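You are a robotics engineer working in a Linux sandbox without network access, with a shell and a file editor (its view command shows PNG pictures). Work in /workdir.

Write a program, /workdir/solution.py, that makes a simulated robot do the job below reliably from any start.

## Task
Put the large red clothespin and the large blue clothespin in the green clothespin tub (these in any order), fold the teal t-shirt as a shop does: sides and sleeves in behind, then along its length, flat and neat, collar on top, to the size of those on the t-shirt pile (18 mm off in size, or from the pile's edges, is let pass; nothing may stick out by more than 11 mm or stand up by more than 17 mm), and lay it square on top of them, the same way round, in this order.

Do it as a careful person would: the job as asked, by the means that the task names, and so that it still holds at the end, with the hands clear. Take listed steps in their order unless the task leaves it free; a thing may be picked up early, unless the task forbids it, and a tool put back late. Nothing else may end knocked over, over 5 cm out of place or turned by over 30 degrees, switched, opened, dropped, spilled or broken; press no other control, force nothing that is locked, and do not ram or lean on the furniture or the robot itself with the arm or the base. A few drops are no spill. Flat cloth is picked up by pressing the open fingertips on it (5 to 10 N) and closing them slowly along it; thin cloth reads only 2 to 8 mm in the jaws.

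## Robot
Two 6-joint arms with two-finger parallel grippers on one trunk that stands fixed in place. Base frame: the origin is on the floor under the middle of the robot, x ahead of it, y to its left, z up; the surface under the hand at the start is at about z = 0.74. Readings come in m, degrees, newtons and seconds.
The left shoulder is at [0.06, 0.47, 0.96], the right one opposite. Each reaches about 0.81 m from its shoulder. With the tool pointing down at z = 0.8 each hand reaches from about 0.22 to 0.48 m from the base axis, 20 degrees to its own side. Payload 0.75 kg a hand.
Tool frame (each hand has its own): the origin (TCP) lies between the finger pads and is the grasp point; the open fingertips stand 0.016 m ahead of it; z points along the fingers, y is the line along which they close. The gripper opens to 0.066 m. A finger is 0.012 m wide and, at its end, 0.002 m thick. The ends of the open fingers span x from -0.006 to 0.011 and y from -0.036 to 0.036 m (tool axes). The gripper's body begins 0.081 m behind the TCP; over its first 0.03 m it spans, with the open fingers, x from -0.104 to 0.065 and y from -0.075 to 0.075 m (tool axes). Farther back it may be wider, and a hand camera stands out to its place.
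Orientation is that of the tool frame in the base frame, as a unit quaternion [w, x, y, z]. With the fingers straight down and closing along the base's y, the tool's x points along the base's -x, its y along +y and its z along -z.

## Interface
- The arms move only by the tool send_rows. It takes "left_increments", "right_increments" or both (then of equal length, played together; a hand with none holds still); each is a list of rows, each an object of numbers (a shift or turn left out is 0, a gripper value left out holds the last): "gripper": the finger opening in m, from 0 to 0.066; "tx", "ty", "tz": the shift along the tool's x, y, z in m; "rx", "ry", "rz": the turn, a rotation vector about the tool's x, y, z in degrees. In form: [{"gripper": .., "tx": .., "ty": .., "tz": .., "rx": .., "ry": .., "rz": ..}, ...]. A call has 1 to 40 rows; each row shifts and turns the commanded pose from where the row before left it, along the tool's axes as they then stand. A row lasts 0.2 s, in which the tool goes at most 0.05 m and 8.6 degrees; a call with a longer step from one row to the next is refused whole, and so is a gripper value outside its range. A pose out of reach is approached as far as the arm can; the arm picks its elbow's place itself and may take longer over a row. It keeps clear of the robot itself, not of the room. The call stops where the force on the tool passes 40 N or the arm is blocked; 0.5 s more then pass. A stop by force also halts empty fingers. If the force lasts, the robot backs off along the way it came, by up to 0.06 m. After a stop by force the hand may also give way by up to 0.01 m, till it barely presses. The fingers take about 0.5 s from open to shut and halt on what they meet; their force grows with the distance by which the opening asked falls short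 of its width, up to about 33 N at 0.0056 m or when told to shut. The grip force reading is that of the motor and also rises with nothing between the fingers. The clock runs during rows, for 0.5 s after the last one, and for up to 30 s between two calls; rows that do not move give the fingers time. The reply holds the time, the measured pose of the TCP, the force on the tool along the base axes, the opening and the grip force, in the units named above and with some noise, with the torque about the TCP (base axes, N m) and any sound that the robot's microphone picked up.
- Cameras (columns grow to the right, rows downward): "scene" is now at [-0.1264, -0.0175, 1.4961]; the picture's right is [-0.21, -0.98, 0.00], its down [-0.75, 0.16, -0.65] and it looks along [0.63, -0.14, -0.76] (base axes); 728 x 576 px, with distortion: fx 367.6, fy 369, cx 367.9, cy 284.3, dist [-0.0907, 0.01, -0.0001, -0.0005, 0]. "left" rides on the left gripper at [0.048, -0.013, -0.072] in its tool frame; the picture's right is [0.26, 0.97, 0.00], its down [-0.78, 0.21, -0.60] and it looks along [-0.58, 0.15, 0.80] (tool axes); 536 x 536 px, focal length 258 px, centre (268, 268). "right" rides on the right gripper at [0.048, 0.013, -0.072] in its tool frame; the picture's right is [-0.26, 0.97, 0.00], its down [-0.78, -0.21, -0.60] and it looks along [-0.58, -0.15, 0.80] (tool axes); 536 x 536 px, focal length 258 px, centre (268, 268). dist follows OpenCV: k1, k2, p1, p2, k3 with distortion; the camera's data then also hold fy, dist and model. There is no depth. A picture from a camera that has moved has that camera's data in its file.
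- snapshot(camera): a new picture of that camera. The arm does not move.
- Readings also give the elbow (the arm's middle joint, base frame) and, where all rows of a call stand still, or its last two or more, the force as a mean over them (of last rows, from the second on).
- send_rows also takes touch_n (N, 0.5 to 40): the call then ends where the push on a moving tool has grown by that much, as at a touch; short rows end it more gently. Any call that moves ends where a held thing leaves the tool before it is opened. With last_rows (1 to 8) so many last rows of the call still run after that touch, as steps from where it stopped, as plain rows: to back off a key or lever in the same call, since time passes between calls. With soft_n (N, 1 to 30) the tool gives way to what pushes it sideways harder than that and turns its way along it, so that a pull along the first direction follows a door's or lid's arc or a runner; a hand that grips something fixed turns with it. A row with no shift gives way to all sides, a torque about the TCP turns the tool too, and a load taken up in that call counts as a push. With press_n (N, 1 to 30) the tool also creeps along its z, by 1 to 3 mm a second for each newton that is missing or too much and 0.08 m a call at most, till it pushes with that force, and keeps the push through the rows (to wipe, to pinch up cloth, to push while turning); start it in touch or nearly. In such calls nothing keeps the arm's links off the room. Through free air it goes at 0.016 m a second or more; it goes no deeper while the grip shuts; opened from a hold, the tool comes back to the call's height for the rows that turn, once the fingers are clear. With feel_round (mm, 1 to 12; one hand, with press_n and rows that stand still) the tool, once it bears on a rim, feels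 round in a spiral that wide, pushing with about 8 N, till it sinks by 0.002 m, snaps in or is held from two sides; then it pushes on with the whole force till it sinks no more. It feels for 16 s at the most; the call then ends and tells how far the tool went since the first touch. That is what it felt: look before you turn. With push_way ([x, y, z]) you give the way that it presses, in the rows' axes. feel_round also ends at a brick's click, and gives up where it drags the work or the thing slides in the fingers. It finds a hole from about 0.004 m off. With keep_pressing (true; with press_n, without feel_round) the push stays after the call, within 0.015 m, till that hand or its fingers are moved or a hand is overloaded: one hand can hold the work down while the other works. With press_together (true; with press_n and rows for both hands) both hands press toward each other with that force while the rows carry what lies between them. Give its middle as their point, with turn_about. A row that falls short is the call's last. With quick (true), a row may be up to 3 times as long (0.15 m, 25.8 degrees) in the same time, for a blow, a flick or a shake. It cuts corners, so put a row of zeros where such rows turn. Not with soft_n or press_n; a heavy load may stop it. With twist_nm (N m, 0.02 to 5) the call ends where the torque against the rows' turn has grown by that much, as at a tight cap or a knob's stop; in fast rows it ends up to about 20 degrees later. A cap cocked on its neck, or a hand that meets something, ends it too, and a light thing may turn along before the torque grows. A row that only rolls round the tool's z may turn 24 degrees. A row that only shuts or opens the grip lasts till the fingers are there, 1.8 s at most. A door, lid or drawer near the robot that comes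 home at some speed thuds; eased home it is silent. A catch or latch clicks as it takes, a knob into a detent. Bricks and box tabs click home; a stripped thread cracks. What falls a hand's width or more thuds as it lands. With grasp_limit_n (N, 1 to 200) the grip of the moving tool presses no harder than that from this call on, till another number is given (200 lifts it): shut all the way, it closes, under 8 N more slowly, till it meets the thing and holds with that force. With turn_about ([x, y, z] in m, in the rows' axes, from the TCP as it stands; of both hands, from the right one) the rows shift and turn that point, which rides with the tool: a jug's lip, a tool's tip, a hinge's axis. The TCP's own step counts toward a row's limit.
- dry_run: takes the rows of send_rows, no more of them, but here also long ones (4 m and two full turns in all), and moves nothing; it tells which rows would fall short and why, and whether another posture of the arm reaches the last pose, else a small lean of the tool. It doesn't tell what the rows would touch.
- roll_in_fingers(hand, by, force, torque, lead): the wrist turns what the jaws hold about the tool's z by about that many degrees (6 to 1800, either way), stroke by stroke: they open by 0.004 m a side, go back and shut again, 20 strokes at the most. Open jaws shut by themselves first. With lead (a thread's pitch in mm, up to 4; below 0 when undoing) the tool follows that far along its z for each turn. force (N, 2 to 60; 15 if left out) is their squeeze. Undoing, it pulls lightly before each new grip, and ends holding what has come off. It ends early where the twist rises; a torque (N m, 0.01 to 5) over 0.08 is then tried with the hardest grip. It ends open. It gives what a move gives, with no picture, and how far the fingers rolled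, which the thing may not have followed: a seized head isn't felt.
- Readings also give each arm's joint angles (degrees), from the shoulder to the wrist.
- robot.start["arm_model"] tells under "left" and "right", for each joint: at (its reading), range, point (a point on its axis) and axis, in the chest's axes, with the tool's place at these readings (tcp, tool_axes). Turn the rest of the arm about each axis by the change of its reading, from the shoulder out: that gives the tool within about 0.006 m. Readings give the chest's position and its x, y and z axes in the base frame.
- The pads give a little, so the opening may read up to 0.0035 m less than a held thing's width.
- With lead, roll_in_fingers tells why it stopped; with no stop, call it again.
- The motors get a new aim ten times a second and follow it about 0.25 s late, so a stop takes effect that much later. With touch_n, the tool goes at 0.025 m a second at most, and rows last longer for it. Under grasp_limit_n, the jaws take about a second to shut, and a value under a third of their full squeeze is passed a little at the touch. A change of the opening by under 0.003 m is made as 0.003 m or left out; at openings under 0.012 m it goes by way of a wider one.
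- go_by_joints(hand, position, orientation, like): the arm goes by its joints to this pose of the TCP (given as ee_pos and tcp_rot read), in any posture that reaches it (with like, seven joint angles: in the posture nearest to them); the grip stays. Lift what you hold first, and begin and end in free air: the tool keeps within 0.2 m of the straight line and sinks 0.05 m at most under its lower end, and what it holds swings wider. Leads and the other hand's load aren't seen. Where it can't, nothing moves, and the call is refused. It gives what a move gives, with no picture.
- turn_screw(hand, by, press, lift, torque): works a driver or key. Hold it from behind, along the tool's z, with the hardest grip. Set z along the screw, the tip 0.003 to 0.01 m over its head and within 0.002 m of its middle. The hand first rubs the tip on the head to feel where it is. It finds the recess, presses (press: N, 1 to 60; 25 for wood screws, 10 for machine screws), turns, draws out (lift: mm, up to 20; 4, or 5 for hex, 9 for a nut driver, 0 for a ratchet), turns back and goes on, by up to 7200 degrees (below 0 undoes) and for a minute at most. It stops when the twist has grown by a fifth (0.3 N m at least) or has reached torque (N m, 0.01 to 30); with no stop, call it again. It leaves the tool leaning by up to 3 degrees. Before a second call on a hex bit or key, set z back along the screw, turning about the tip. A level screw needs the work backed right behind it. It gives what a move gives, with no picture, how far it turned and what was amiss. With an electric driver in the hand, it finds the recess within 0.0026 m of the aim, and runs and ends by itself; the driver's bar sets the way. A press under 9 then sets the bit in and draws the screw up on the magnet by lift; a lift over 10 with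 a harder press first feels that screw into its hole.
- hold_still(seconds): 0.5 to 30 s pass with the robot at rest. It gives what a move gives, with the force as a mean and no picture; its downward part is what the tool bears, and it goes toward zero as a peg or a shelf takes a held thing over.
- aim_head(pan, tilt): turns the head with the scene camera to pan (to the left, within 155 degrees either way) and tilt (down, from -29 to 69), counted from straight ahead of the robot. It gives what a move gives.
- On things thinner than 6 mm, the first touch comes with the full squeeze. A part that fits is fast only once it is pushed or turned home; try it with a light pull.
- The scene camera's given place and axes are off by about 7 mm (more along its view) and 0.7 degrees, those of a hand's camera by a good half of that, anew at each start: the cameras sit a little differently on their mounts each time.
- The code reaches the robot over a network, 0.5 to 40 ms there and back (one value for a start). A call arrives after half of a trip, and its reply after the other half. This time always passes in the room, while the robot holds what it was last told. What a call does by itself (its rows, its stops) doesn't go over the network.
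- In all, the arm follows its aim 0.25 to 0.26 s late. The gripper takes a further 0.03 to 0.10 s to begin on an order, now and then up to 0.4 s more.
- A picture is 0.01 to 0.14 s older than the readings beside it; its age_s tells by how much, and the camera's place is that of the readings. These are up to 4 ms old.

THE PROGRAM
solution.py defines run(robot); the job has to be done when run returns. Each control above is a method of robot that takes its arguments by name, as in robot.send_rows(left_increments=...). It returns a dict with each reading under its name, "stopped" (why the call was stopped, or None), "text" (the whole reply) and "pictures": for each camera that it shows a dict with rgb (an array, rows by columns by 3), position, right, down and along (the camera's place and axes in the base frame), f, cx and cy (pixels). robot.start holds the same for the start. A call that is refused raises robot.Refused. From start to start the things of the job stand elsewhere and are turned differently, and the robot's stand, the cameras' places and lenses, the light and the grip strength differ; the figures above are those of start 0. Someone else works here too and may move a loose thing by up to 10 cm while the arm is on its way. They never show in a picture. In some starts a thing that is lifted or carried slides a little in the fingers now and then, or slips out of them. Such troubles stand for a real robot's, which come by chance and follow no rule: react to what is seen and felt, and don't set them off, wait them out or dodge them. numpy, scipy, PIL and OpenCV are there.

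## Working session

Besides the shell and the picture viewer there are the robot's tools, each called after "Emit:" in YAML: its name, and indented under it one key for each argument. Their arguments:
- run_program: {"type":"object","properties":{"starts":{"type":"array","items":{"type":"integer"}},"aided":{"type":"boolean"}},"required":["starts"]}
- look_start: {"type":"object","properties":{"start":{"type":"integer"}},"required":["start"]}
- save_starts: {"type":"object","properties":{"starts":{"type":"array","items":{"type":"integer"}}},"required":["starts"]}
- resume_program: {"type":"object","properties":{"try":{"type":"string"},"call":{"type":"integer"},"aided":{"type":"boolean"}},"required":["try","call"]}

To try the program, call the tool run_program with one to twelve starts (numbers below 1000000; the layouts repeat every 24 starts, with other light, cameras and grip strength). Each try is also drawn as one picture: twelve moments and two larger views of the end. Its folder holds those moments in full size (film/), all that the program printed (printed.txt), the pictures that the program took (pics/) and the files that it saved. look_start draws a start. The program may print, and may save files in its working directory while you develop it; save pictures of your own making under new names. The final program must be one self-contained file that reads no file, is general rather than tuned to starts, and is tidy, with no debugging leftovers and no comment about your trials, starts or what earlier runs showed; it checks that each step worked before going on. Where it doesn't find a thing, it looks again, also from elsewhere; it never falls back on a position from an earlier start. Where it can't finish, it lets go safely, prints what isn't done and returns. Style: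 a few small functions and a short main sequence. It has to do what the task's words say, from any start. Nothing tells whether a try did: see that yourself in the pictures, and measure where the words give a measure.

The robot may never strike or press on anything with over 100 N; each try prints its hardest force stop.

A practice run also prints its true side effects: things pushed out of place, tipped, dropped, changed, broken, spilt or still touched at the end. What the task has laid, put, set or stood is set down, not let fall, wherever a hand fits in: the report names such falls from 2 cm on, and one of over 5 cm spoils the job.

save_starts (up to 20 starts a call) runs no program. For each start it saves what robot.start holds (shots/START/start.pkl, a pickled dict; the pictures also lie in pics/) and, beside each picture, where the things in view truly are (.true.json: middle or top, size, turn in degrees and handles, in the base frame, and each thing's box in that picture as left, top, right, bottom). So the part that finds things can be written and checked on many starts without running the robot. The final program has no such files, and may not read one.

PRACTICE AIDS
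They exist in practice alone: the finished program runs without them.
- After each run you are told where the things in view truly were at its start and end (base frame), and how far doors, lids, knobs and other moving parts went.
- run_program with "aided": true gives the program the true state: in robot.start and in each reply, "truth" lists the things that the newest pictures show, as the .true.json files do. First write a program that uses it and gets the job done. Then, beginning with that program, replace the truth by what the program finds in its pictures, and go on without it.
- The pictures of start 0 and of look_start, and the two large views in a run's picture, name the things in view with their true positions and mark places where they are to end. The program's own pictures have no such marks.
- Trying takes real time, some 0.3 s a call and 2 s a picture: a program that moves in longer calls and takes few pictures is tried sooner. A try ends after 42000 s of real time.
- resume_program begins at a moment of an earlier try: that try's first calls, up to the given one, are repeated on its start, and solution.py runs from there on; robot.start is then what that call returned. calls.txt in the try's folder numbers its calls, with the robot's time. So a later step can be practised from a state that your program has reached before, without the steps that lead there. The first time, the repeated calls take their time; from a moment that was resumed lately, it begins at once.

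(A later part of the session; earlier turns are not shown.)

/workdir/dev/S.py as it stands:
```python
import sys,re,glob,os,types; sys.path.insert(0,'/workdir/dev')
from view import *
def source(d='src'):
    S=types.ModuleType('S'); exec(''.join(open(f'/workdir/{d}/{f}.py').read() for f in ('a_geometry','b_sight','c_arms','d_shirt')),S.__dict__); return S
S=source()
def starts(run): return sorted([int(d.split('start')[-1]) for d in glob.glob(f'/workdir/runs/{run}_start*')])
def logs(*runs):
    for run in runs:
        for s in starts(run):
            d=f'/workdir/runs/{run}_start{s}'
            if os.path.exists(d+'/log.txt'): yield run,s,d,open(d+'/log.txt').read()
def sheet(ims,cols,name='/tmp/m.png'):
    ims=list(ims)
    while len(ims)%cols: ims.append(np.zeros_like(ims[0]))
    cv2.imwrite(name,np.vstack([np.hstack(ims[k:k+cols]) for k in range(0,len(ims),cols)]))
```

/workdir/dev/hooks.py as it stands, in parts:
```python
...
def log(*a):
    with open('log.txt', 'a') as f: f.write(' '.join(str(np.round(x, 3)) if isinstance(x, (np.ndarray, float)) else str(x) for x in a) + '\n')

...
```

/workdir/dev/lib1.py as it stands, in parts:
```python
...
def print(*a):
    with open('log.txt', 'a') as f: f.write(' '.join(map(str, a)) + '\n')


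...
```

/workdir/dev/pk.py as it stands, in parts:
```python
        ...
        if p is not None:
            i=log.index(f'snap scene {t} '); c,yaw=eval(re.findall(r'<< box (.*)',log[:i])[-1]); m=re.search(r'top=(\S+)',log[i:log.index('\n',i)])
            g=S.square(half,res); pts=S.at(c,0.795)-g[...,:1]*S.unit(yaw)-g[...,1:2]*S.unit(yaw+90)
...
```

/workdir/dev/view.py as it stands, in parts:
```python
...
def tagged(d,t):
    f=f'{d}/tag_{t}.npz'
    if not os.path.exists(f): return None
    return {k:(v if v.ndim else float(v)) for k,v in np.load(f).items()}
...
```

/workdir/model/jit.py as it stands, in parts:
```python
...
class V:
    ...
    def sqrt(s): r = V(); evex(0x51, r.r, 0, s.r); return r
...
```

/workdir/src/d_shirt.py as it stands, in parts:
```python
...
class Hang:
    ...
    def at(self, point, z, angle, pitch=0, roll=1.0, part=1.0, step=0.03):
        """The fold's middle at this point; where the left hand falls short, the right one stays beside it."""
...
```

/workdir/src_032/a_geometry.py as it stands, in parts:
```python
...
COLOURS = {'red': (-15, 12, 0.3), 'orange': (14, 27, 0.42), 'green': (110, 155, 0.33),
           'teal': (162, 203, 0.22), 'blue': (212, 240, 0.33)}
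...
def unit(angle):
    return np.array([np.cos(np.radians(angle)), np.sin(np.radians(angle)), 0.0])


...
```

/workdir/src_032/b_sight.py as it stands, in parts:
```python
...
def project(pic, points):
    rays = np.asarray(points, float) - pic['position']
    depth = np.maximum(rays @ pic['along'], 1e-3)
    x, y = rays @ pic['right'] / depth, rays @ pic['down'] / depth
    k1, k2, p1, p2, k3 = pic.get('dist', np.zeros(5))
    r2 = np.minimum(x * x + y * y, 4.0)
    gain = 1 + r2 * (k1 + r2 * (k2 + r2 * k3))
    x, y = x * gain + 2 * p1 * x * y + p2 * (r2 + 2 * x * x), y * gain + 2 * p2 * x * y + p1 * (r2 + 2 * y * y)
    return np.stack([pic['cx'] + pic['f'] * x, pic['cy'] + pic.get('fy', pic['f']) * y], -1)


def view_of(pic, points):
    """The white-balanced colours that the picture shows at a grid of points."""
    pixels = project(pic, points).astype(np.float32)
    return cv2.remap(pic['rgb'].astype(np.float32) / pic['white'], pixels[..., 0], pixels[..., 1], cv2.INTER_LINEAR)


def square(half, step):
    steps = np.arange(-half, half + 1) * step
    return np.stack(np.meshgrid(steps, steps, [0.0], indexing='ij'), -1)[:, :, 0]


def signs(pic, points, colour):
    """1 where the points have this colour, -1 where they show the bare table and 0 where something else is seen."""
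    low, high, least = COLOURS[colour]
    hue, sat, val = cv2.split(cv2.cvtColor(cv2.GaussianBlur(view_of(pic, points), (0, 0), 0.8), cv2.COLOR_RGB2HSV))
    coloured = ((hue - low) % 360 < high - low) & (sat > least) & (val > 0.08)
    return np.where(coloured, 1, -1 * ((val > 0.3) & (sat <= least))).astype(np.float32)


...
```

View /tmp/m.png

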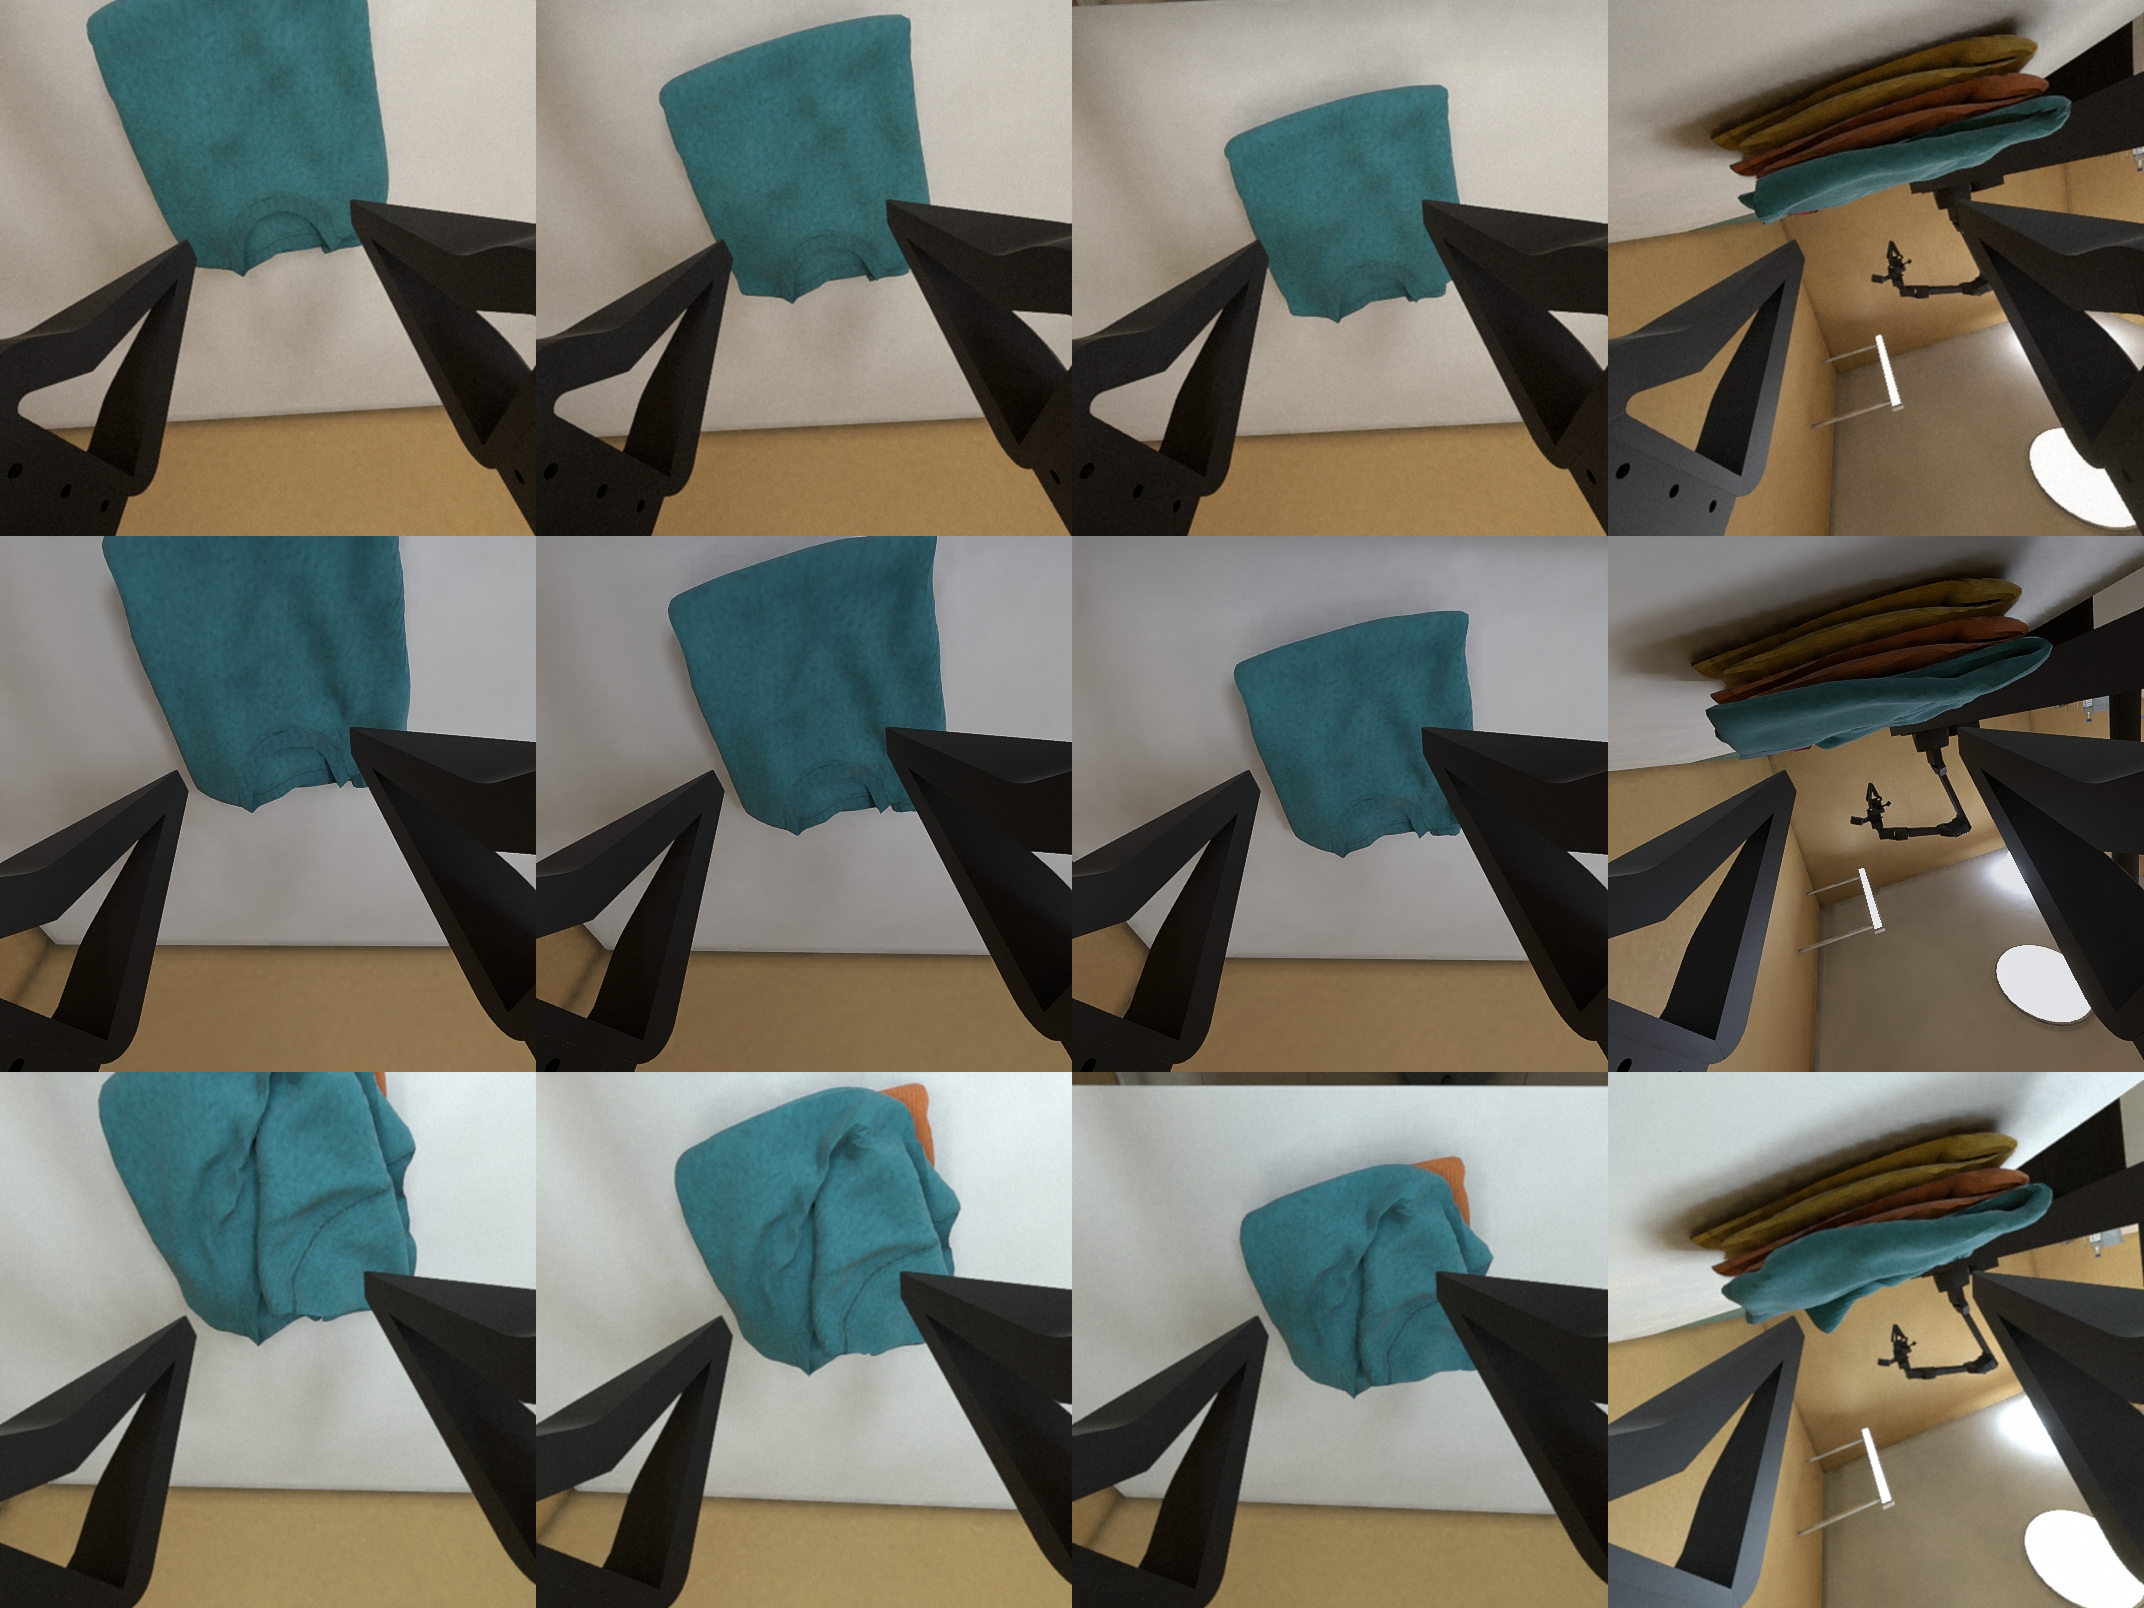

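```bash
cd /workdir; cat > /tmp/st.py <<'E'
import sys; sys.path.insert(0,'/workdir/dev')
from S import *
def texture(pic,pts):
    g=np.log(S.view_of(pic,pts)[...,1:].mean(2)+0.02)
    return cv2.GaussianBlur(g,(0,0),1.0)-cv2.GaussianBlur(g,(0,0),4)
def sweep(a,b,middle,yaw,sig=5):
    cells=S.square(140,0.001)@np.array([S.unit(yaw),S.unit(yaw+90),S.UP])+S.at(middle,0)
    blur=lambda x:cv2.GaussianBlur(x,(0,0),sig)
    z0=0.803
    ta,tb=texture(a,cells+S.UP*z0),texture(b,cells+S.UP*z0)
    sc=cv2.matchTemplate(tb[50:-50,50:-50],ta[70:-70,70:-70],cv2.TM_CCOEFF_NORMED)
    i,j=np.unravel_index(sc.argmax(),sc.shape); off=(S.unit(yaw)*(i-20)+S.unit(yaw+90)*(j-20))*0.001
    hs=np.arange(-0.02,0.046,0.002); out=[]
    for h in hs:
        ta,tb=texture(a,cells+S.UP*(z0+h)),texture(b,cells+off+S.UP*(z0+h))
        out.append(blur(ta*tb)/np.sqrt(blur(ta*ta)*blur(tb*tb)+1e-12))
    out=np.array(out)
    m=(S.signs(a,cells+S.UP*z0,'teal')>0)&(S.signs(b,cells+off+S.UP*z0,'teal')>0)
    return hs[out.argmax(0)],out.max(0),m,S.view_of(a,cells+S.UP*z0),(i-20,j-20,sc.max())
ims=[]
for run,s,d,L in logs('032'):
  for n in (1,):
    a,b=tagged(d,f'above{n}1'),tagged(d,f'above{n}2')
    if a is None: continue
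    i=L.index('snap scene end1 '); c,yaw=eval(re.findall(r'<< box (.*)',L[:i])[-1])
    top=re.search(rf'snap scene end{n} .*top=(\S+)',L)[1]
    H,Q,m,im,o=sweep(a,b,np.array(c),yaw)
    print(s,n,top,o,np.median(Q[m]).round(2),np.percentile(H[m],[50,95,99,99.8]).round(3))
    hm=cv2.applyColorMap(np.uint8(np.clip((H+0.015)/0.04,0,1)*255),cv2.COLORMAP_JET)*m[...,None].astype(np.uint8)
    im=np.uint8(np.clip(im*330,0,255))[::-1,::-1,::-1].copy(); cv2.putText(im,f'{s} {top}',(3,13),0,0.45,(0,0,0),1)
    ims+=[im,hm[::-1,::-1]]
sheet(ims,6)
E
python3 /tmp/st.py
```

```text
73 1 0.81 (np.int64(-7), np.int64(11), np.float32(0.24808076)) 0.27 [0.014 0.044 0.044 0.044]
76 1 0.815 (np.int64(-2), np.int64(1), np.float32(0.47544274)) 0.88 [-0.     0.034  0.044  0.044]
82 1 0.818 (np.int64(-13), np.int64(11), np.float32(0.2806685)) 0.25 [0.01  0.044 0.044 0.044]
83 1 0.814 (np.int64(0), np.int64(-3), np.float32(0.80584306)) 0.91 [-0.002  0.012  0.04   0.044]
87 1 0.817 (np.int64(-1), np.int64(-2), np.float32(0.31228825)) 0.83 [-0.     0.024  0.044  0.044]
91 1 0.812 (np.int64(-2), np.int64(2), np.float32(0.3091527)) 0.94 [-0.002  0.02   0.044  0.044]
92 1 0.818 (np.int64(-2), np.int64(-1), np.float32(0.57224184)) 0.92 [0.006 0.018 0.042 0.044]
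93 1 0.819 (np.int64(-18), np.int64(8), np.float32(0.2840087)) 0.21 [0.01  0.044 0.044 0.044]
94 1 0.812 (np.int64(0), np.int64(0), np.float32(0.73739517)) 0.89 [-0.002  0.03   0.044  0.044]
107 1 0.812 (np.int64(-1), np.int64(-3), np.float32(0.37895736)) 0.89 [-0.002  0.016  0.038  0.044]
117 1 0.843 (np.int64(1), np.int64(1), np.float32(0.74897796)) 0.89 [-0.004  0.026  0.044  0.044]
```

View /tmp/m.png

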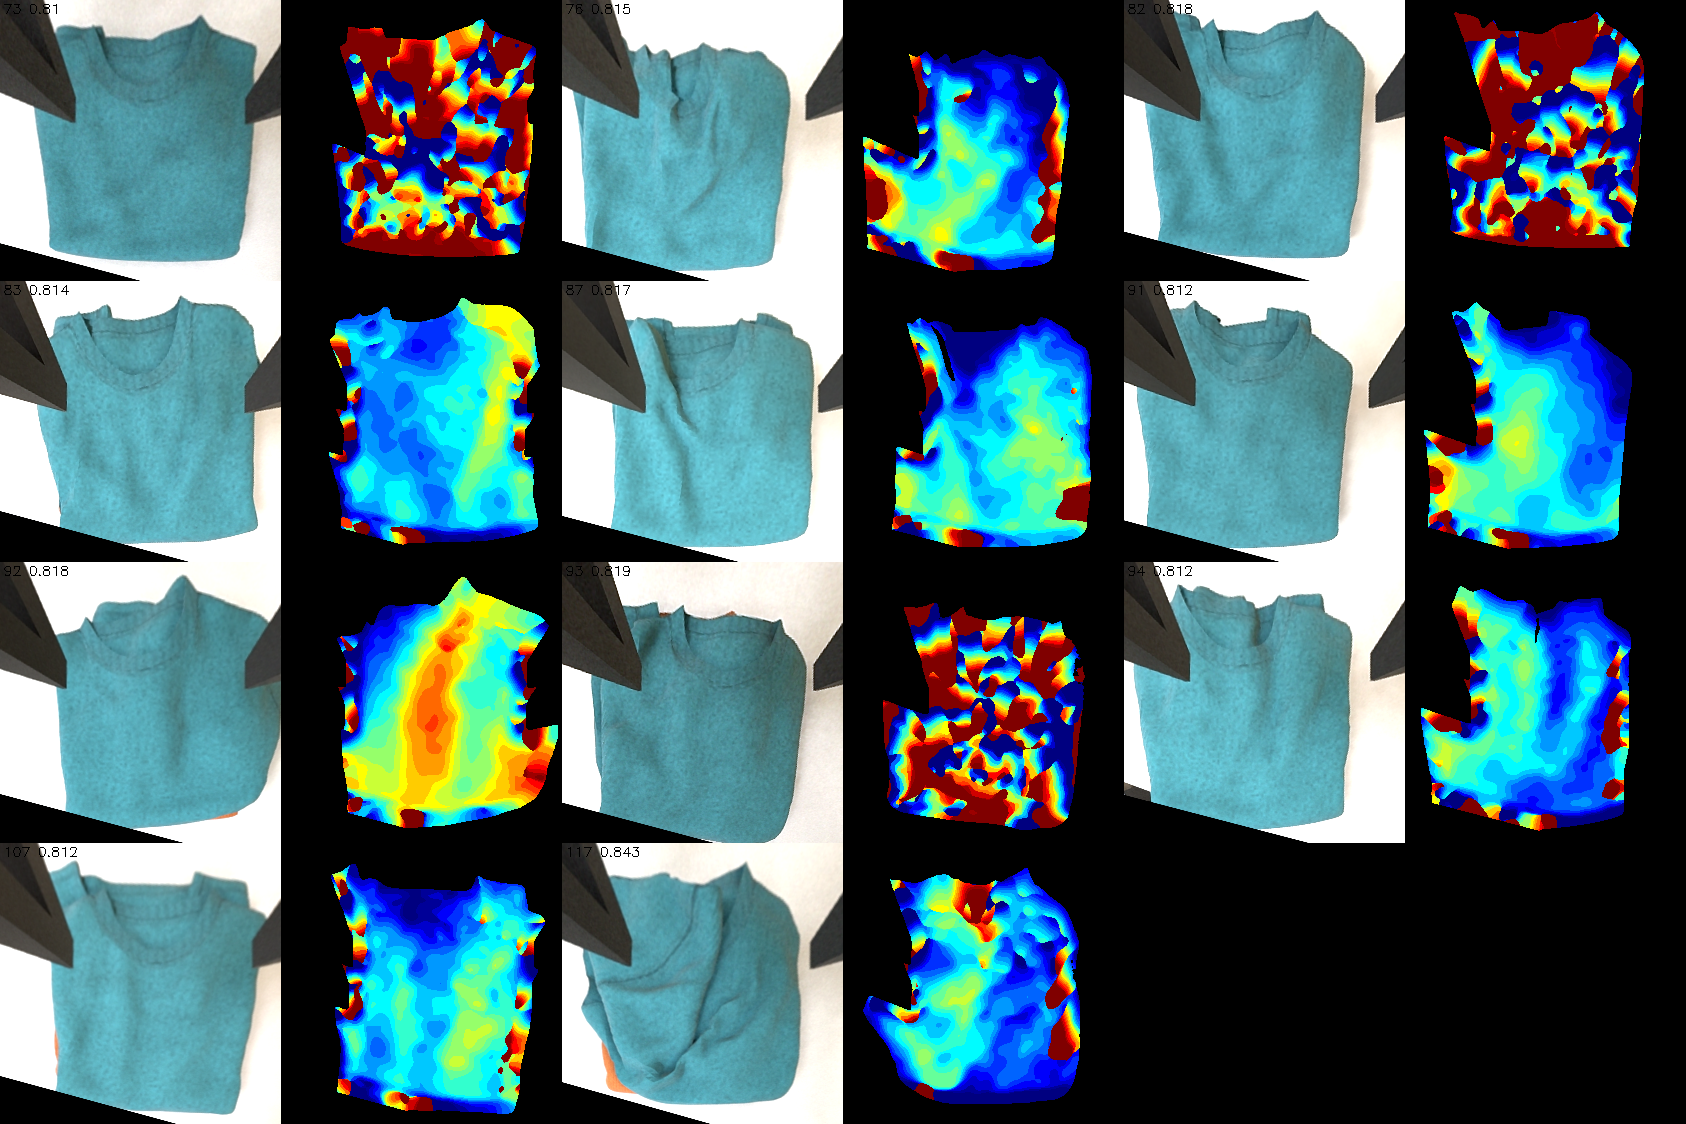

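```bash
cd /workdir; cat > /tmp/sd.py <<'E'
import sys; sys.path.insert(0,'/workdir/dev')
from S import *
ims=[];R=[]
for run,s,d,L in logs('032'):
  for n in (0,1,3):
    a=tagged(d,f'side{n}')
    if a is None: continue
    i=L.index('snap scene end1 '); c,yaw=eval(re.findall(r'<< box (.*)',L[:i])[-1])
    top=float(re.search(rf'snap scene end{n} .*top=(\S+)',L)[1])
    cells=S.square(280,0.001)[170:360]
    pts=S.at(c,0.8)+cells[...,:1]*S.UP+cells[...,1:2]*S.unit(yaw)
    m=cv2.morphologyEx(np.uint8(S.signs(a,pts,'teal')>0),cv2.MORPH_OPEN,np.ones((3,3)))
    k,lab,st,_=cv2.connectedComponentsWithStats(m); m=lab==1+st[1:,4].argmax()
    z=np.where(m,pts[...,2],0).max(0); z=z[z>0]
    im=np.uint8(np.clip(S.view_of(a,pts)*300,0,255)); 
    im[m&~np.roll(m,-1,0)]=(255,0,255); im[110,::4]=(255,255,0)
    im=im[::-1,:,::-1].copy(); cv2.putText(im,f'{s} {n} {top}',(3,13),0,0.45,(0,0,0),1); ims.append(im)
    print(s,n,top,'cam z',a['position'][2].round(3),'max',z.max().round(3),'med',np.median(z).round(3),'err',round(z.max()-top,3),round(z.max()-np.median(z)+0.805-top,3))
    R.append((top,z.max(),np.median(z)))
R=np.array(R); print(np.std(R[:,1]-R[:,0]),np.std(R[:,1]-R[:,2]-R[:,0]))
sheet(ims,3)
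E
python3 /tmp/sd.py
```

```text
73 0 0.816 cam z 0.815 max 0.816 med 0.812 err 0.0 -0.007
73 1 0.81 cam z 0.815 max 0.81 med 0.806 err 0.0 -0.001
73 3 0.827 cam z 0.814 max 0.825 med 0.808 err -0.002 -0.005
76 0 0.82 cam z 0.812 max 0.842 med 0.835 err 0.022 -0.008
76 1 0.815 cam z 0.813 max 0.835 med 0.829 err 0.02 -0.004
76 3 0.828 cam z 0.812 max 0.842 med 0.831 err 0.014 -0.012
82 0 0.818 cam z 0.817 max 0.818 med 0.814 err 0.0 -0.009
82 1 0.818 cam z 0.818 max 0.819 med 0.81 err 0.001 -0.004
82 3 0.831 cam z 0.814 max 0.829 med 0.805 err -0.002 -0.002
83 0 0.816 cam z 0.82 max 0.823 med 0.815 err 0.007 -0.003
83 1 0.814 cam z 0.82 max 0.817 med 0.811 err 0.003 -0.003
83 3 0.826 cam z 0.821 max 0.831 med 0.813 err 0.005 -0.003
87 0 0.823 cam z 0.818 max 0.829 med 0.823 err 0.006 -0.012
87 1 0.817 cam z 0.818 max 0.823 med 0.818 err 0.006 -0.007
87 3 0.842 cam z 0.819 max 0.85 med 0.825 err 0.008 -0.012
91 0 0.817 cam z 0.814 max 0.838 med 0.83 err 0.021 -0.004
91 1 0.812 cam z 0.818 max 0.837 med 0.826 err 0.025 0.004
91 3 0.829 cam z 0.815 max 0.842 med 0.829 err 0.013 -0.011
92 0 0.82 cam z 0.819 max 0.824 med 0.817 err 0.004 -0.008
92 1 0.818 cam z 0.818 max 0.819 med 0.813 err 0.001 -0.007
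92 3 0.833 cam z 0.818 max 0.836 med 0.815 err 0.003 -0.007
93 0 0.825 cam z 0.816 max 0.834 med 0.822 err 0.009 -0.008
93 1 0.819 cam z 0.816 max 0.833 med 0.821 err 0.014 -0.002
93 3 0.833 cam z 0.816 max 0.84 med 0.822 err 0.007 -0.01
94 0 0.82 cam z 0.815 max 0.835 med 0.828 err 0.015 -0.008
94 1 0.812 cam z 0.817 max 0.829 med 0.82 err 0.017 0.002
94 3 0.813 cam z 0.815 max 0.827 med 0.822 err 0.014 -0.003
107 0 0.823 cam z 0.818 max 0.823 med 0.81 err 0.0 -0.005
107 1 0.812 cam z 0.819 max 0.815 med 0.804 err 0.003 0.004
107 3 0.811 cam z 0.816 max 0.814 med 0.804 err 0.003 0.004
117 0 0.834 cam z 0.809 max 0.853 med 0.829 err 0.019 -0.005
117 1 0.843 cam z 0.811 max 0.859 med 0.825 err 0.016 -0.004
117 3 0.833 cam z 0.807 max 0.842 med 0.824 err 0.009 -0.01
0.007644055769904277 0.004457688027756145
```

View /tmp/m.png

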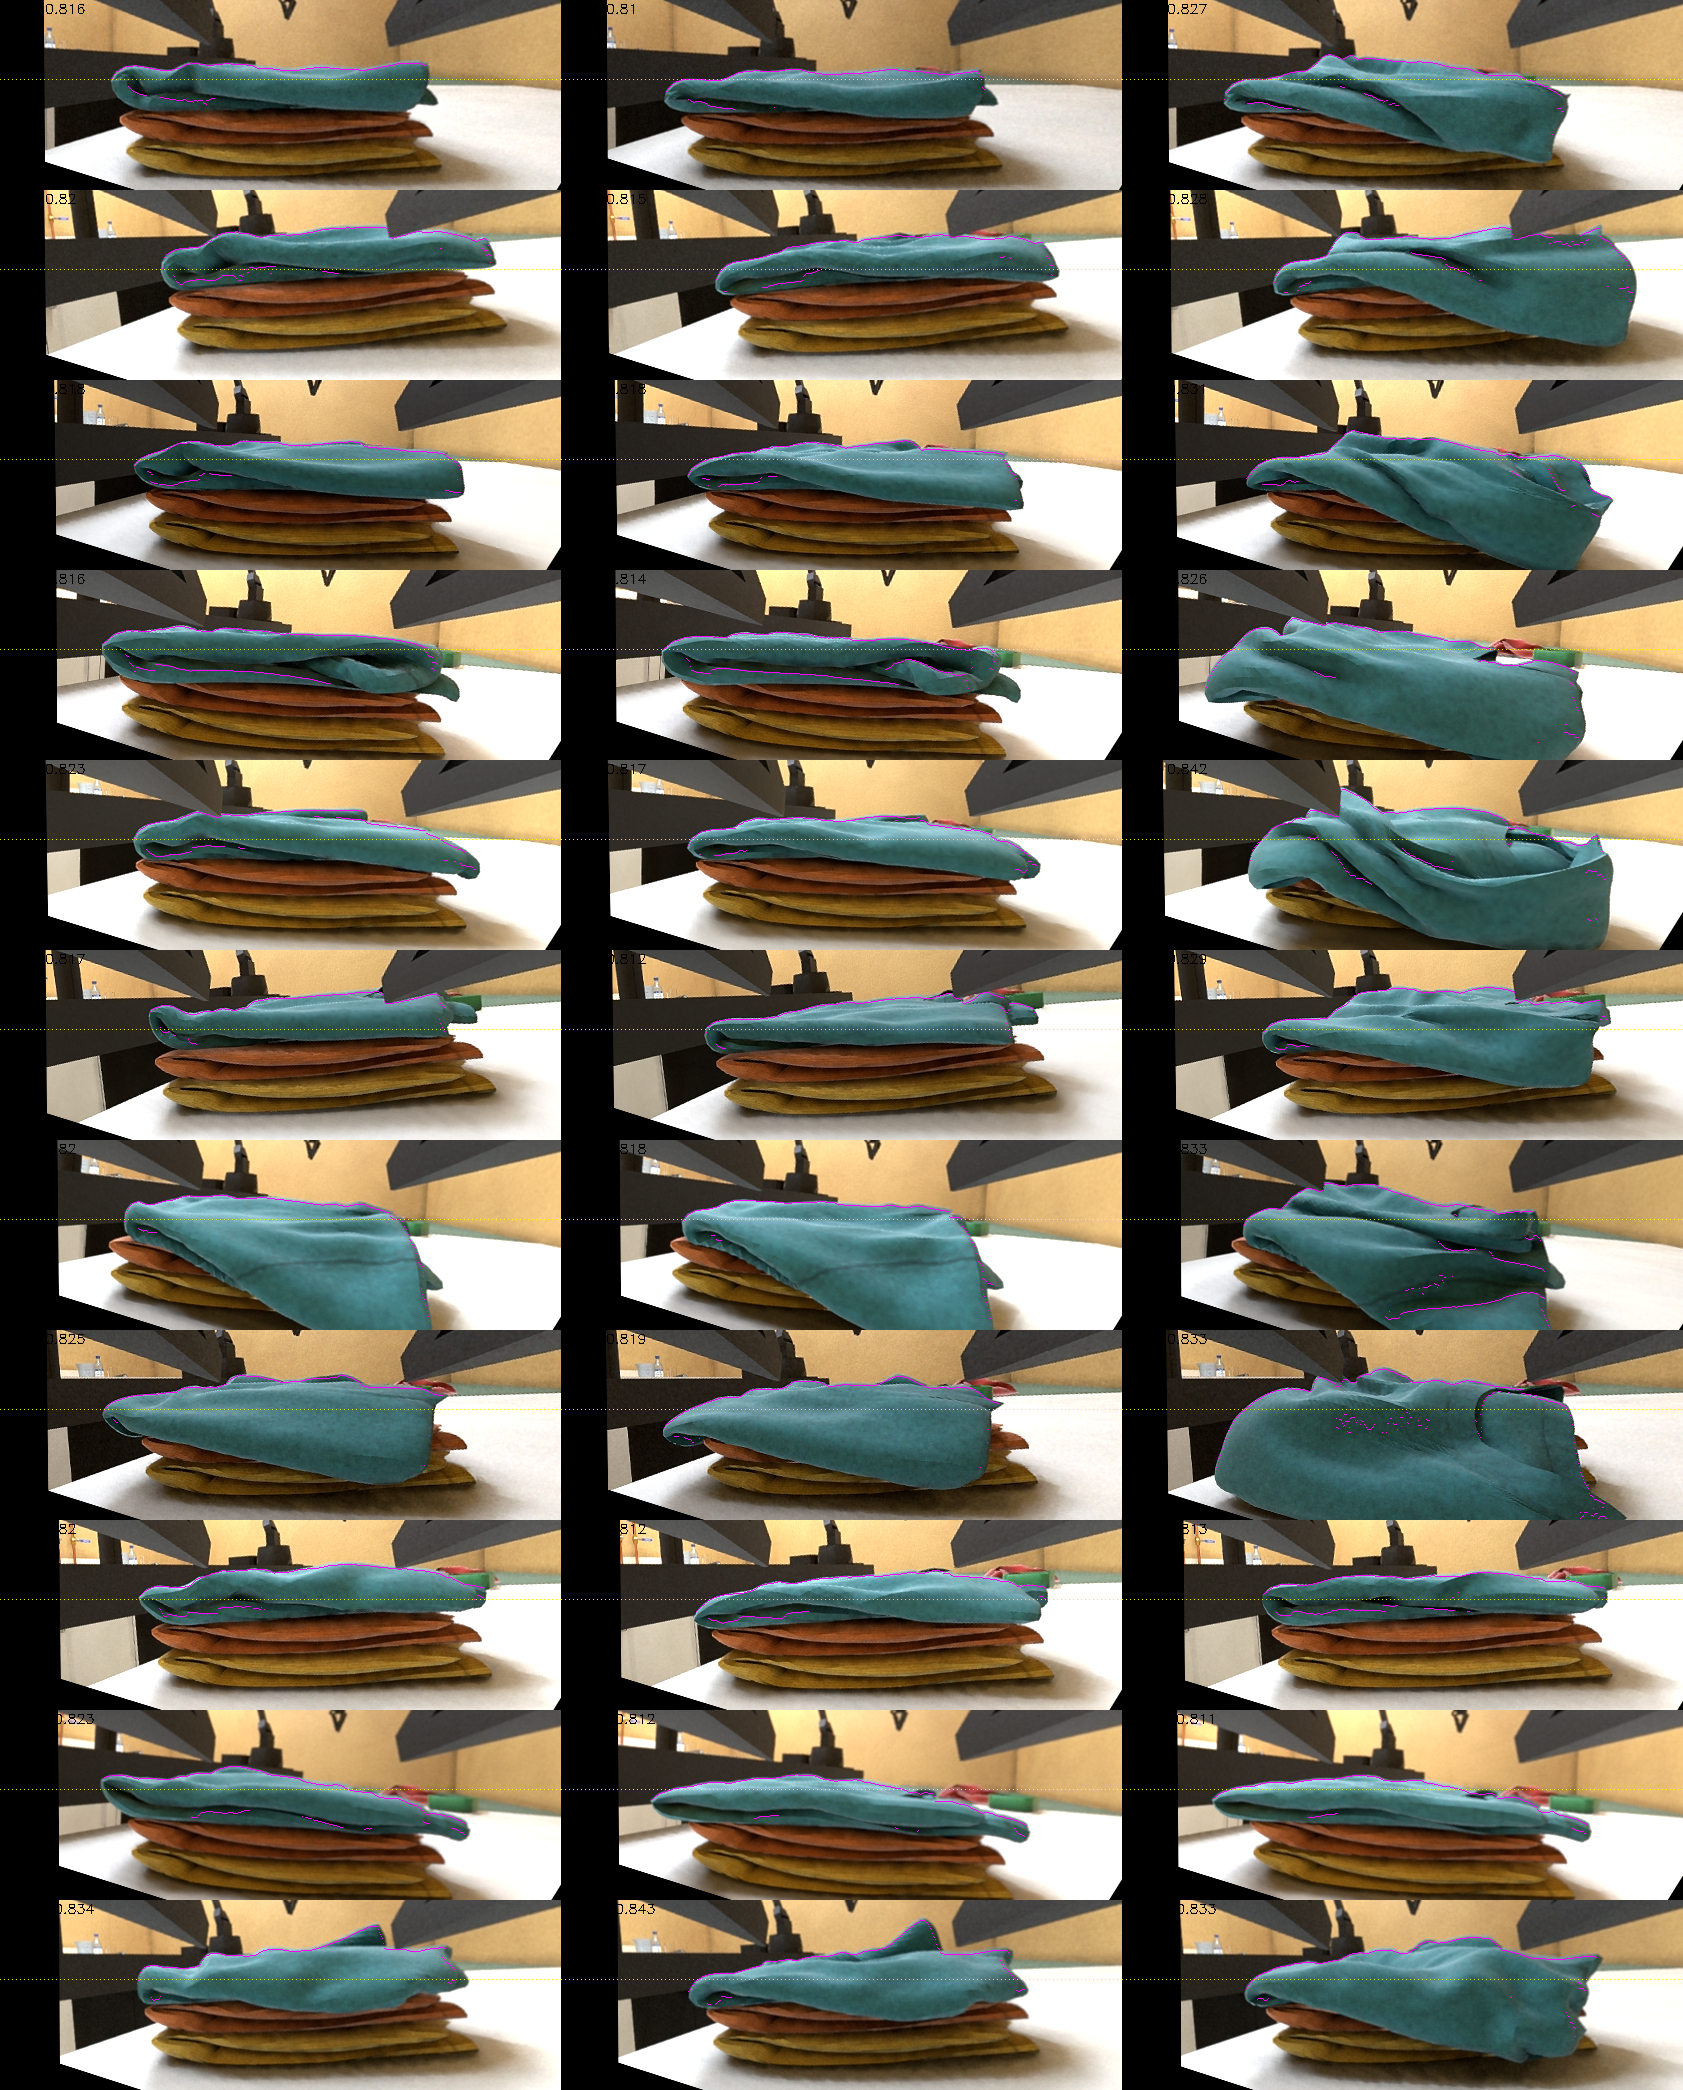

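```bash
cd /workdir; cat > /tmp/st.py <<'E'
import sys,time; sys.path.insert(0,'/workdir/dev')
from S import *
STEP=0.0015
def blur(x,s): return cv2.GaussianBlur(x,(0,0),s)
def texture(pic,pts):
    view=S.view_of(pic,pts)
    teal=cv2.erode(S.signs(pic,pts,'teal').clip(0),np.ones((4,4)))
    g=np.log(view[...,1:].mean(2)+0.02)
    t=(g-blur(g*teal,2.5)/(blur(teal,2.5)+1e-6))*teal
    return blur(t,0.6)
def sweep(a,b,middle,yaw,sig=3.5):
    cells=S.square(100,STEP)@np.array([S.unit(yaw),S.unit(yaw+90),S.UP])+S.at(middle,0)
    z0=0.803
    ta,tb=texture(a,cells+S.UP*z0),texture(b,cells+S.UP*z0)
    sc=cv2.matchTemplate(np.sign(tb),np.sign(ta[8:-8,8:-8]),cv2.TM_CCORR_NORMED)
    i,j=np.unravel_index(sc.argmax(),sc.shape); off=(S.unit(yaw)*(i-8)+S.unit(yaw+90)*(j-8))*STEP
    hs=np.arange(-0.03,0.046,0.0015); out=[]
    for h in hs:
        ta,tb=texture(a,cells+S.UP*(z0+h)),texture(b,cells+off+S.UP*(z0+h))
        out.append(blur(ta*tb,sig)/np.sqrt(blur(ta*ta,sig)*blur(tb*tb,sig)+1e-12)*(blur(np.float32(ta*tb!=0),sig)>0.9))
    out=np.array(out)
    return hs[out.argmax(0)],out.max(0),S.view_of(a,cells+S.UP*z0),(int(i-8),int(j-8),round(float(sc.max()),2))
ims=[];R=[]
for run,s,d,L in logs('032'):
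  for n in (0,1,3):
    a,b=tagged(d,f'above{n}1'),tagged(d,f'above{n}2')
    if a is None: continue
    i=L.index('snap scene end1 '); c,yaw=eval(re.findall(r'<< box (.*)',L[:i])[-1])
    top=re.search(rf'snap scene end{n} .*top=(\S+)',L)[1]
    H,Q,im,o=sweep(a,b,np.array(c),yaw); m=cv2.erode(np.uint8(Q>0.65),np.ones((3,3)))>0
    I=np.c_[np.argwhere(m),np.ones(m.sum())]; r=H[m]-I@np.linalg.lstsq(I,H[m],rcond=None)[0]
    print(s,n,top,o,m.sum(),np.median(Q[m]).round(2),(np.percentile(H[m],[95,99,99.8])-np.median(H[m])).round(3),np.percentile(r,[95,99,99.8]).round(3))
    hm=cv2.applyColorMap(np.uint8(np.clip((H-np.median(H[m])+0.015)/0.04,0,1)*255),cv2.COLORMAP_JET)*m[...,None].astype(np.uint8)
    im=np.uint8(np.clip(im*330,0,255))[::-1,::-1,::-1].copy(); cv2.putText(im,f'{s} {top}',(3,13),0,0.45,(0,0,255),1)
    ims+=[cv2.resize(x,None,fx=1.5,fy=1.5) for x in (im,hm[::-1,::-1])]
sheet(ims[:42],6)
E
time python3 /tmp/st.py
```

```text
73 0 0.816 (0, 1, 0.48) 15342 0.82 [0.008 0.012 0.015] [0.009 0.011 0.014]
73 1 0.81 (-1, 1, 0.44) 13696 0.78 [0.006 0.009 0.012] [0.008 0.012 0.014]
73 3 0.827 (0, 1, 0.42) 13148 0.81 [0.012 0.014 0.015] [0.011 0.013 0.014]
76 0 0.82 (-3, 1, 0.46) 12618 0.83 [0.008 0.014 0.024] [0.011 0.018 0.025]
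76 1 0.815 (-2, 1, 0.48) 14042 0.86 [0.011 0.018 0.02 ] [0.009 0.013 0.016]
76 3 0.828 (-1, 1, 0.45) 15963 0.84 [0.021 0.029 0.03 ] [0.012 0.015 0.025]
82 0 0.818 (0, 0, 0.61) 17672 0.93 [0.009 0.012 0.014] [0.009 0.012 0.014]
82 1 0.818 (-1, 0, 0.66) 17339 0.95 [0.008 0.012 0.012] [0.009 0.012 0.012]
82 3 0.831 (1, 0, 0.52) 16650 0.91 [0.017 0.023 0.027] [0.012 0.015 0.018]
83 0 0.816 (0, -2, 0.57) 17656 0.89 [0.011 0.015 0.017] [0.009 0.013 0.014]
83 1 0.814 (0, -2, 0.58) 18026 0.9 [0.011 0.012 0.015] [0.007 0.009 0.011]
83 3 0.826 (0, -1, 0.51) 17430 0.83 [0.014 0.018 0.02 ] [0.008 0.01  0.014]
87 0 0.823 (0, -1, 0.58) 16307 0.91 [0.008 0.011 0.013] [0.01  0.017 0.018]
87 1 0.817 (-1, -1, 0.57) 16507 0.92 [0.006 0.008 0.008] [0.007 0.013 0.015]
87 3 0.842 (0, -1, 0.42) 15665 0.92 [0.024 0.03  0.035] [0.016 0.021 0.03 ]
91 0 0.817 (-1, 2, 0.48) 15196 0.89 [0.014 0.02  0.029] [0.007 0.014 0.026]
91 1 0.812 (-1, 1, 0.52) 16499 0.87 [0.009 0.012 0.014] [0.006 0.008 0.009]
91 3 0.829 (-1, 1, 0.43) 15546 0.9 [0.026 0.029 0.033] [0.01  0.016 0.017]
92 0 0.82 (0, -1, 0.52) 17623 0.89 [0.009 0.009 0.028] [0.012 0.014 0.031]
92 1 0.818 (0, -1, 0.5) 17698 0.87 [0.008 0.009 0.011] [0.011 0.013 0.016]
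92 3 0.833 (1, -1, 0.52) 15173 0.88 [0.015 0.018 0.021] [0.012 0.015 0.017]
93 0 0.825 (0, 1, 0.43) 13743 0.81 [0.014 0.021 0.023] [0.009 0.014 0.025]
93 1 0.819 (0, 1, 0.4) 14348 0.79 [0.011 0.017 0.033] [0.008 0.016 0.037]
93 3 0.833 (0, 1, 0.41) 13248 0.81 [0.02  0.024 0.026] [0.011 0.017 0.019]
94 0 0.82 (0, 1, 0.5) 15715 0.85 [0.012 0.02  0.044] [0.01  0.017 0.045]
94 1 0.812 (0, 0, 0.5) 16489 0.87 [0.009 0.011 0.014] [0.006 0.008 0.008]
94 3 0.813 (-1, 0, 0.55) 16448 0.89 [0.009 0.011 0.012] [0.006 0.008 0.009]
107 0 0.823 (0, -1, 0.55) 17269 0.89 [0.011 0.014 0.015] [0.009 0.012 0.014]
107 1 0.812 (-1, -2, 0.57) 17649 0.88 [0.008 0.008 0.011] [0.007 0.009 0.013]
107 3 0.811 (0, -2, 0.58) 17784 0.87 [0.006 0.008 0.008] [0.006 0.008 0.011]
117 0 0.834 (1, 1, 0.5) 14335 0.87 [0.015 0.017 0.02 ] [0.011 0.015 0.019]
117 1 0.843 (0, 1, 0.5) 14465 0.87 [0.012 0.023 0.029] [0.008 0.021 0.028]
117 3 0.833 (0, 1, 0.42) 15099 0.83 [0.023 0.03  0.039] [0.014 0.024 0.031]
real	0m49.208s
user	0m48.492s
sys	0m0.796s
```

```bash
cd /workdir; cat > /tmp/sd.py <<'E'
import sys; sys.path.insert(0,'/workdir/dev')
from S import *
ims=[];R=[]
def comp(m):
    m=cv2.morphologyEx(np.uint8(m),cv2.MORPH_OPEN,np.ones((3,3)))
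    k,lab,st,_=cv2.connectedComponentsWithStats(m); return lab==1+st[1:,4].argmax() if k>1 else m>0
S.COLOURS['pile']=(5,65,0.45)
for run,s,d,L in logs('032'):
  for n in (0,1,3):
    a=tagged(d,f'side{n}')
    if a is None: continue
    i=L.index('snap scene end1 '); c,yaw=eval(re.findall(r'<< box (.*)',L[:i])[-1])
    top=float(re.search(rf'snap scene end{n} .*top=(\S+)',L)[1])
    cells=S.square(280,0.001)[160:360]
    pts=S.at(c,0.8)+cells[...,:1]*S.UP+cells[...,1:2]*S.unit(yaw)
    m=comp(S.signs(a,pts,'teal')>0)
    y=comp((S.signs(a,pts,'pile')>0)&(cells[...,0]<0)&(abs(cells[...,1])<0.25))
    T=cells[m]; Y=cells[y]
    if len(Y)<100: continue
    cen=Y.mean(0); zb=np.where(y,cells[...,0],1).min(0); ub=cells[0,:,1]; k=(abs(ub-cen[1])<0.1)&(zb<1)
    tilt,z0=np.polyfit(ub[k]-cen[1],zb[k],1)
    im=np.uint8(np.clip(S.view_of(a,pts)*300,0,255)); 
    im[m&~np.roll(m,-1,0)]=(255,0,255); im[y^np.roll(y,-1,0)]=(0,0,255)
    im=im[::-1,:,::-1].copy(); cv2.putText(im,f'{s} {n} {top}',(60,13),0,0.45,(0,0,255),1); ims.append(im)
    h=(T[:,0]-(T[:,1]-cen[1])*tilt).max()
    print(s,n,top,'cam z',a['position'][2].round(3),'area',len(Y),'len',np.ptp(Y[:,1]).round(3),'cen',cen[:2].round(3),'tilt',round(np.degrees(tilt),1),'z0',z0.round(3),'h',h.round(3),'err',round(h+0.8-top,3),round(h-z0-top+0.7,3))
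    R.append((top,h,z0,cen[0],len(Y),np.ptp(Y[:,1]),a['position'][2]))
R=np.array(R); R=R[R[:,4]>9000]; print(len(R))
for cols in ([1],[1,2],[1,3],[1,2,5],[1,2,5,6]):
    A=np.c_[R[:,cols],np.ones(len(R))]; w=np.linalg.lstsq(A,R[:,0],rcond=None)[0]; print(cols,w.round(3),np.std(A@w-R[:,0]).round(4))
sheet(ims,3)
E
python3 /tmp/sd.py
```

```text
73 0 0.816 cam z 0.815 area 19384 len 0.323 cen [-0.066  0.003] tilt -1.7 z0 -0.098 h 0.02 err 0.004 0.002
73 1 0.81 cam z 0.815 area 18902 len 0.325 cen [-0.069  0.003] tilt -2.7 z0 -0.1 h 0.014 err 0.004 0.005
73 3 0.827 cam z 0.814 area 14755 len 0.343 cen [-0.079 -0.009] tilt -3.6 z0 -0.103 h 0.021 err -0.006 -0.002
76 0 0.82 cam z 0.812 area 20680 len 0.34 cen [-0.044  0.06 ] tilt 2.1 z0 -0.077 h 0.042 err 0.022 -0.001
76 1 0.815 cam z 0.813 area 20751 len 0.342 cen [-0.048  0.062] tilt 0.9 z0 -0.081 h 0.034 err 0.019 0.0
76 3 0.828 cam z 0.812 area 13485 len 0.353 cen [-0.062  0.024] tilt -2.4 z0 -0.088 h 0.048 err 0.02 0.008
82 0 0.818 cam z 0.817 area 19981 len 0.317 cen [-0.071  0.026] tilt -4.1 z0 -0.105 h 0.021 err 0.003 0.008
82 1 0.818 cam z 0.818 area 19492 len 0.321 cen [-0.073  0.023] tilt -4.1 z0 -0.106 h 0.022 err 0.004 0.01
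82 3 0.831 cam z 0.814 area 11179 len 0.335 cen [-0.081 -0.024] tilt -8.2 z0 -0.106 h 0.029 err -0.002 0.005
83 0 0.816 cam z 0.82 area 20891 len 0.323 cen [-0.073  0.008] tilt -2.8 z0 -0.108 h 0.019 err 0.003 0.011
83 1 0.814 cam z 0.82 area 21042 len 0.321 cen [-0.075  0.007] tilt -2.6 z0 -0.11 h 0.014 err 0.0 0.01
83 3 0.826 cam z 0.821 area 8590 len 0.286 cen [-0.093 -0.053] tilt -10.1 z0 -0.112 h 0.029 err 0.003 0.016
87 0 0.823 cam z 0.818 area 21602 len 0.336 cen [-0.061  0.024] tilt -3.2 z0 -0.097 h 0.032 err 0.009 0.006
87 1 0.817 cam z 0.818 area 21365 len 0.335 cen [-0.062  0.021] tilt -2.9 z0 -0.097 h 0.025 err 0.008 0.005
87 3 0.842 cam z 0.819 area 8522 len 0.361 cen [-0.092 -0.022] tilt -6.8 z0 -0.114 h 0.046 err 0.004 0.017
91 0 0.817 cam z 0.814 area 20329 len 0.342 cen [-0.046  0.043] tilt 3.1 z0 -0.079 h 0.035 err 0.018 -0.003
91 1 0.812 cam z 0.818 area 20281 len 0.34 cen [-0.05   0.045] tilt 2.1 z0 -0.082 h 0.034 err 0.022 0.004
91 3 0.829 cam z 0.815 area 14753 len 0.348 cen [-0.062  0.027] tilt -2.3 z0 -0.087 h 0.045 err 0.016 0.002
92 0 0.82 cam z 0.819 area 7947 len 0.215 cen [-0.074 -0.082] tilt -20.6 z0 -0.094 h 0.075 err 0.055 0.049
92 1 0.818 cam z 0.818 area 7529 len 0.208 cen [-0.074 -0.084] tilt -21.3 z0 -0.094 h 0.079 err 0.061 0.055
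92 3 0.833 cam z 0.818 area 5520 len 0.165 cen [-0.073 -0.1  ] tilt -24.0 z0 -0.092 h 0.104 err 0.071 0.063
93 0 0.825 cam z 0.816 area 13650 len 0.335 cen [-0.073  0.028] tilt -3.1 z0 -0.099 h 0.036 err 0.011 0.01
93 1 0.819 cam z 0.816 area 12609 len 0.333 cen [-0.074  0.029] tilt -3.1 z0 -0.099 h 0.035 err 0.016 0.015
93 3 0.833 cam z 0.816 area 173 len 0.033 cen [-0.101 -0.147] tilt -17.9 z0 -0.103 h 0.103 err 0.07 0.073
94 0 0.82 cam z 0.815 area 21677 len 0.354 cen [-0.053  0.039] tilt 0.6 z0 -0.088 h 0.035 err 0.015 0.002
94 1 0.812 cam z 0.817 area 21409 len 0.347 cen [-0.058  0.043] tilt -0.5 z0 -0.091 h 0.029 err 0.017 0.009
94 3 0.813 cam z 0.815 area 21603 len 0.351 cen [-0.054  0.037] tilt 0.9 z0 -0.088 h 0.026 err 0.013 0.001
107 0 0.823 cam z 0.818 area 21255 len 0.337 cen [-0.076  0.014] tilt -6.6 z0 -0.111 h 0.017 err -0.006 0.005
107 1 0.812 cam z 0.819 area 21405 len 0.326 cen [-0.078  0.013] tilt -5.6 z0 -0.114 h 0.01 err -0.002 0.012
107 3 0.811 cam z 0.816 area 21572 len 0.327 cen [-0.077  0.014] tilt -6.0 z0 -0.113 h 0.01 err -0.001 0.012
117 0 0.834 cam z 0.809 area 19483 len 0.336 cen [-0.059  0.033] tilt 0.8 z0 -0.092 h 0.052 err 0.018 0.011
117 1 0.843 cam z 0.811 area 18863 len 0.332 cen [-0.063  0.032] tilt 0.2 z0 -0.095 h 0.059 err 0.016 0.011
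117 3 0.833 cam z 0.807 area 12083 len 0.34 cen [-0.074  0.007] tilt -3.0 z0 -0.098 h 0.046 err 0.013 0.011
27
[1] [0.474 0.806] 0.0055
[1, 2] [ 0.773 -0.553  0.744] 0.0032
[1, 3] [ 0.659 -0.469  0.77 ] 0.0033
[1, 2, 5] [ 0.759 -0.613  0.109  0.702] 0.0031
[1, 2, 5, 6] [ 0.664 -0.589  0.094 -0.517  1.134] 0.003
```

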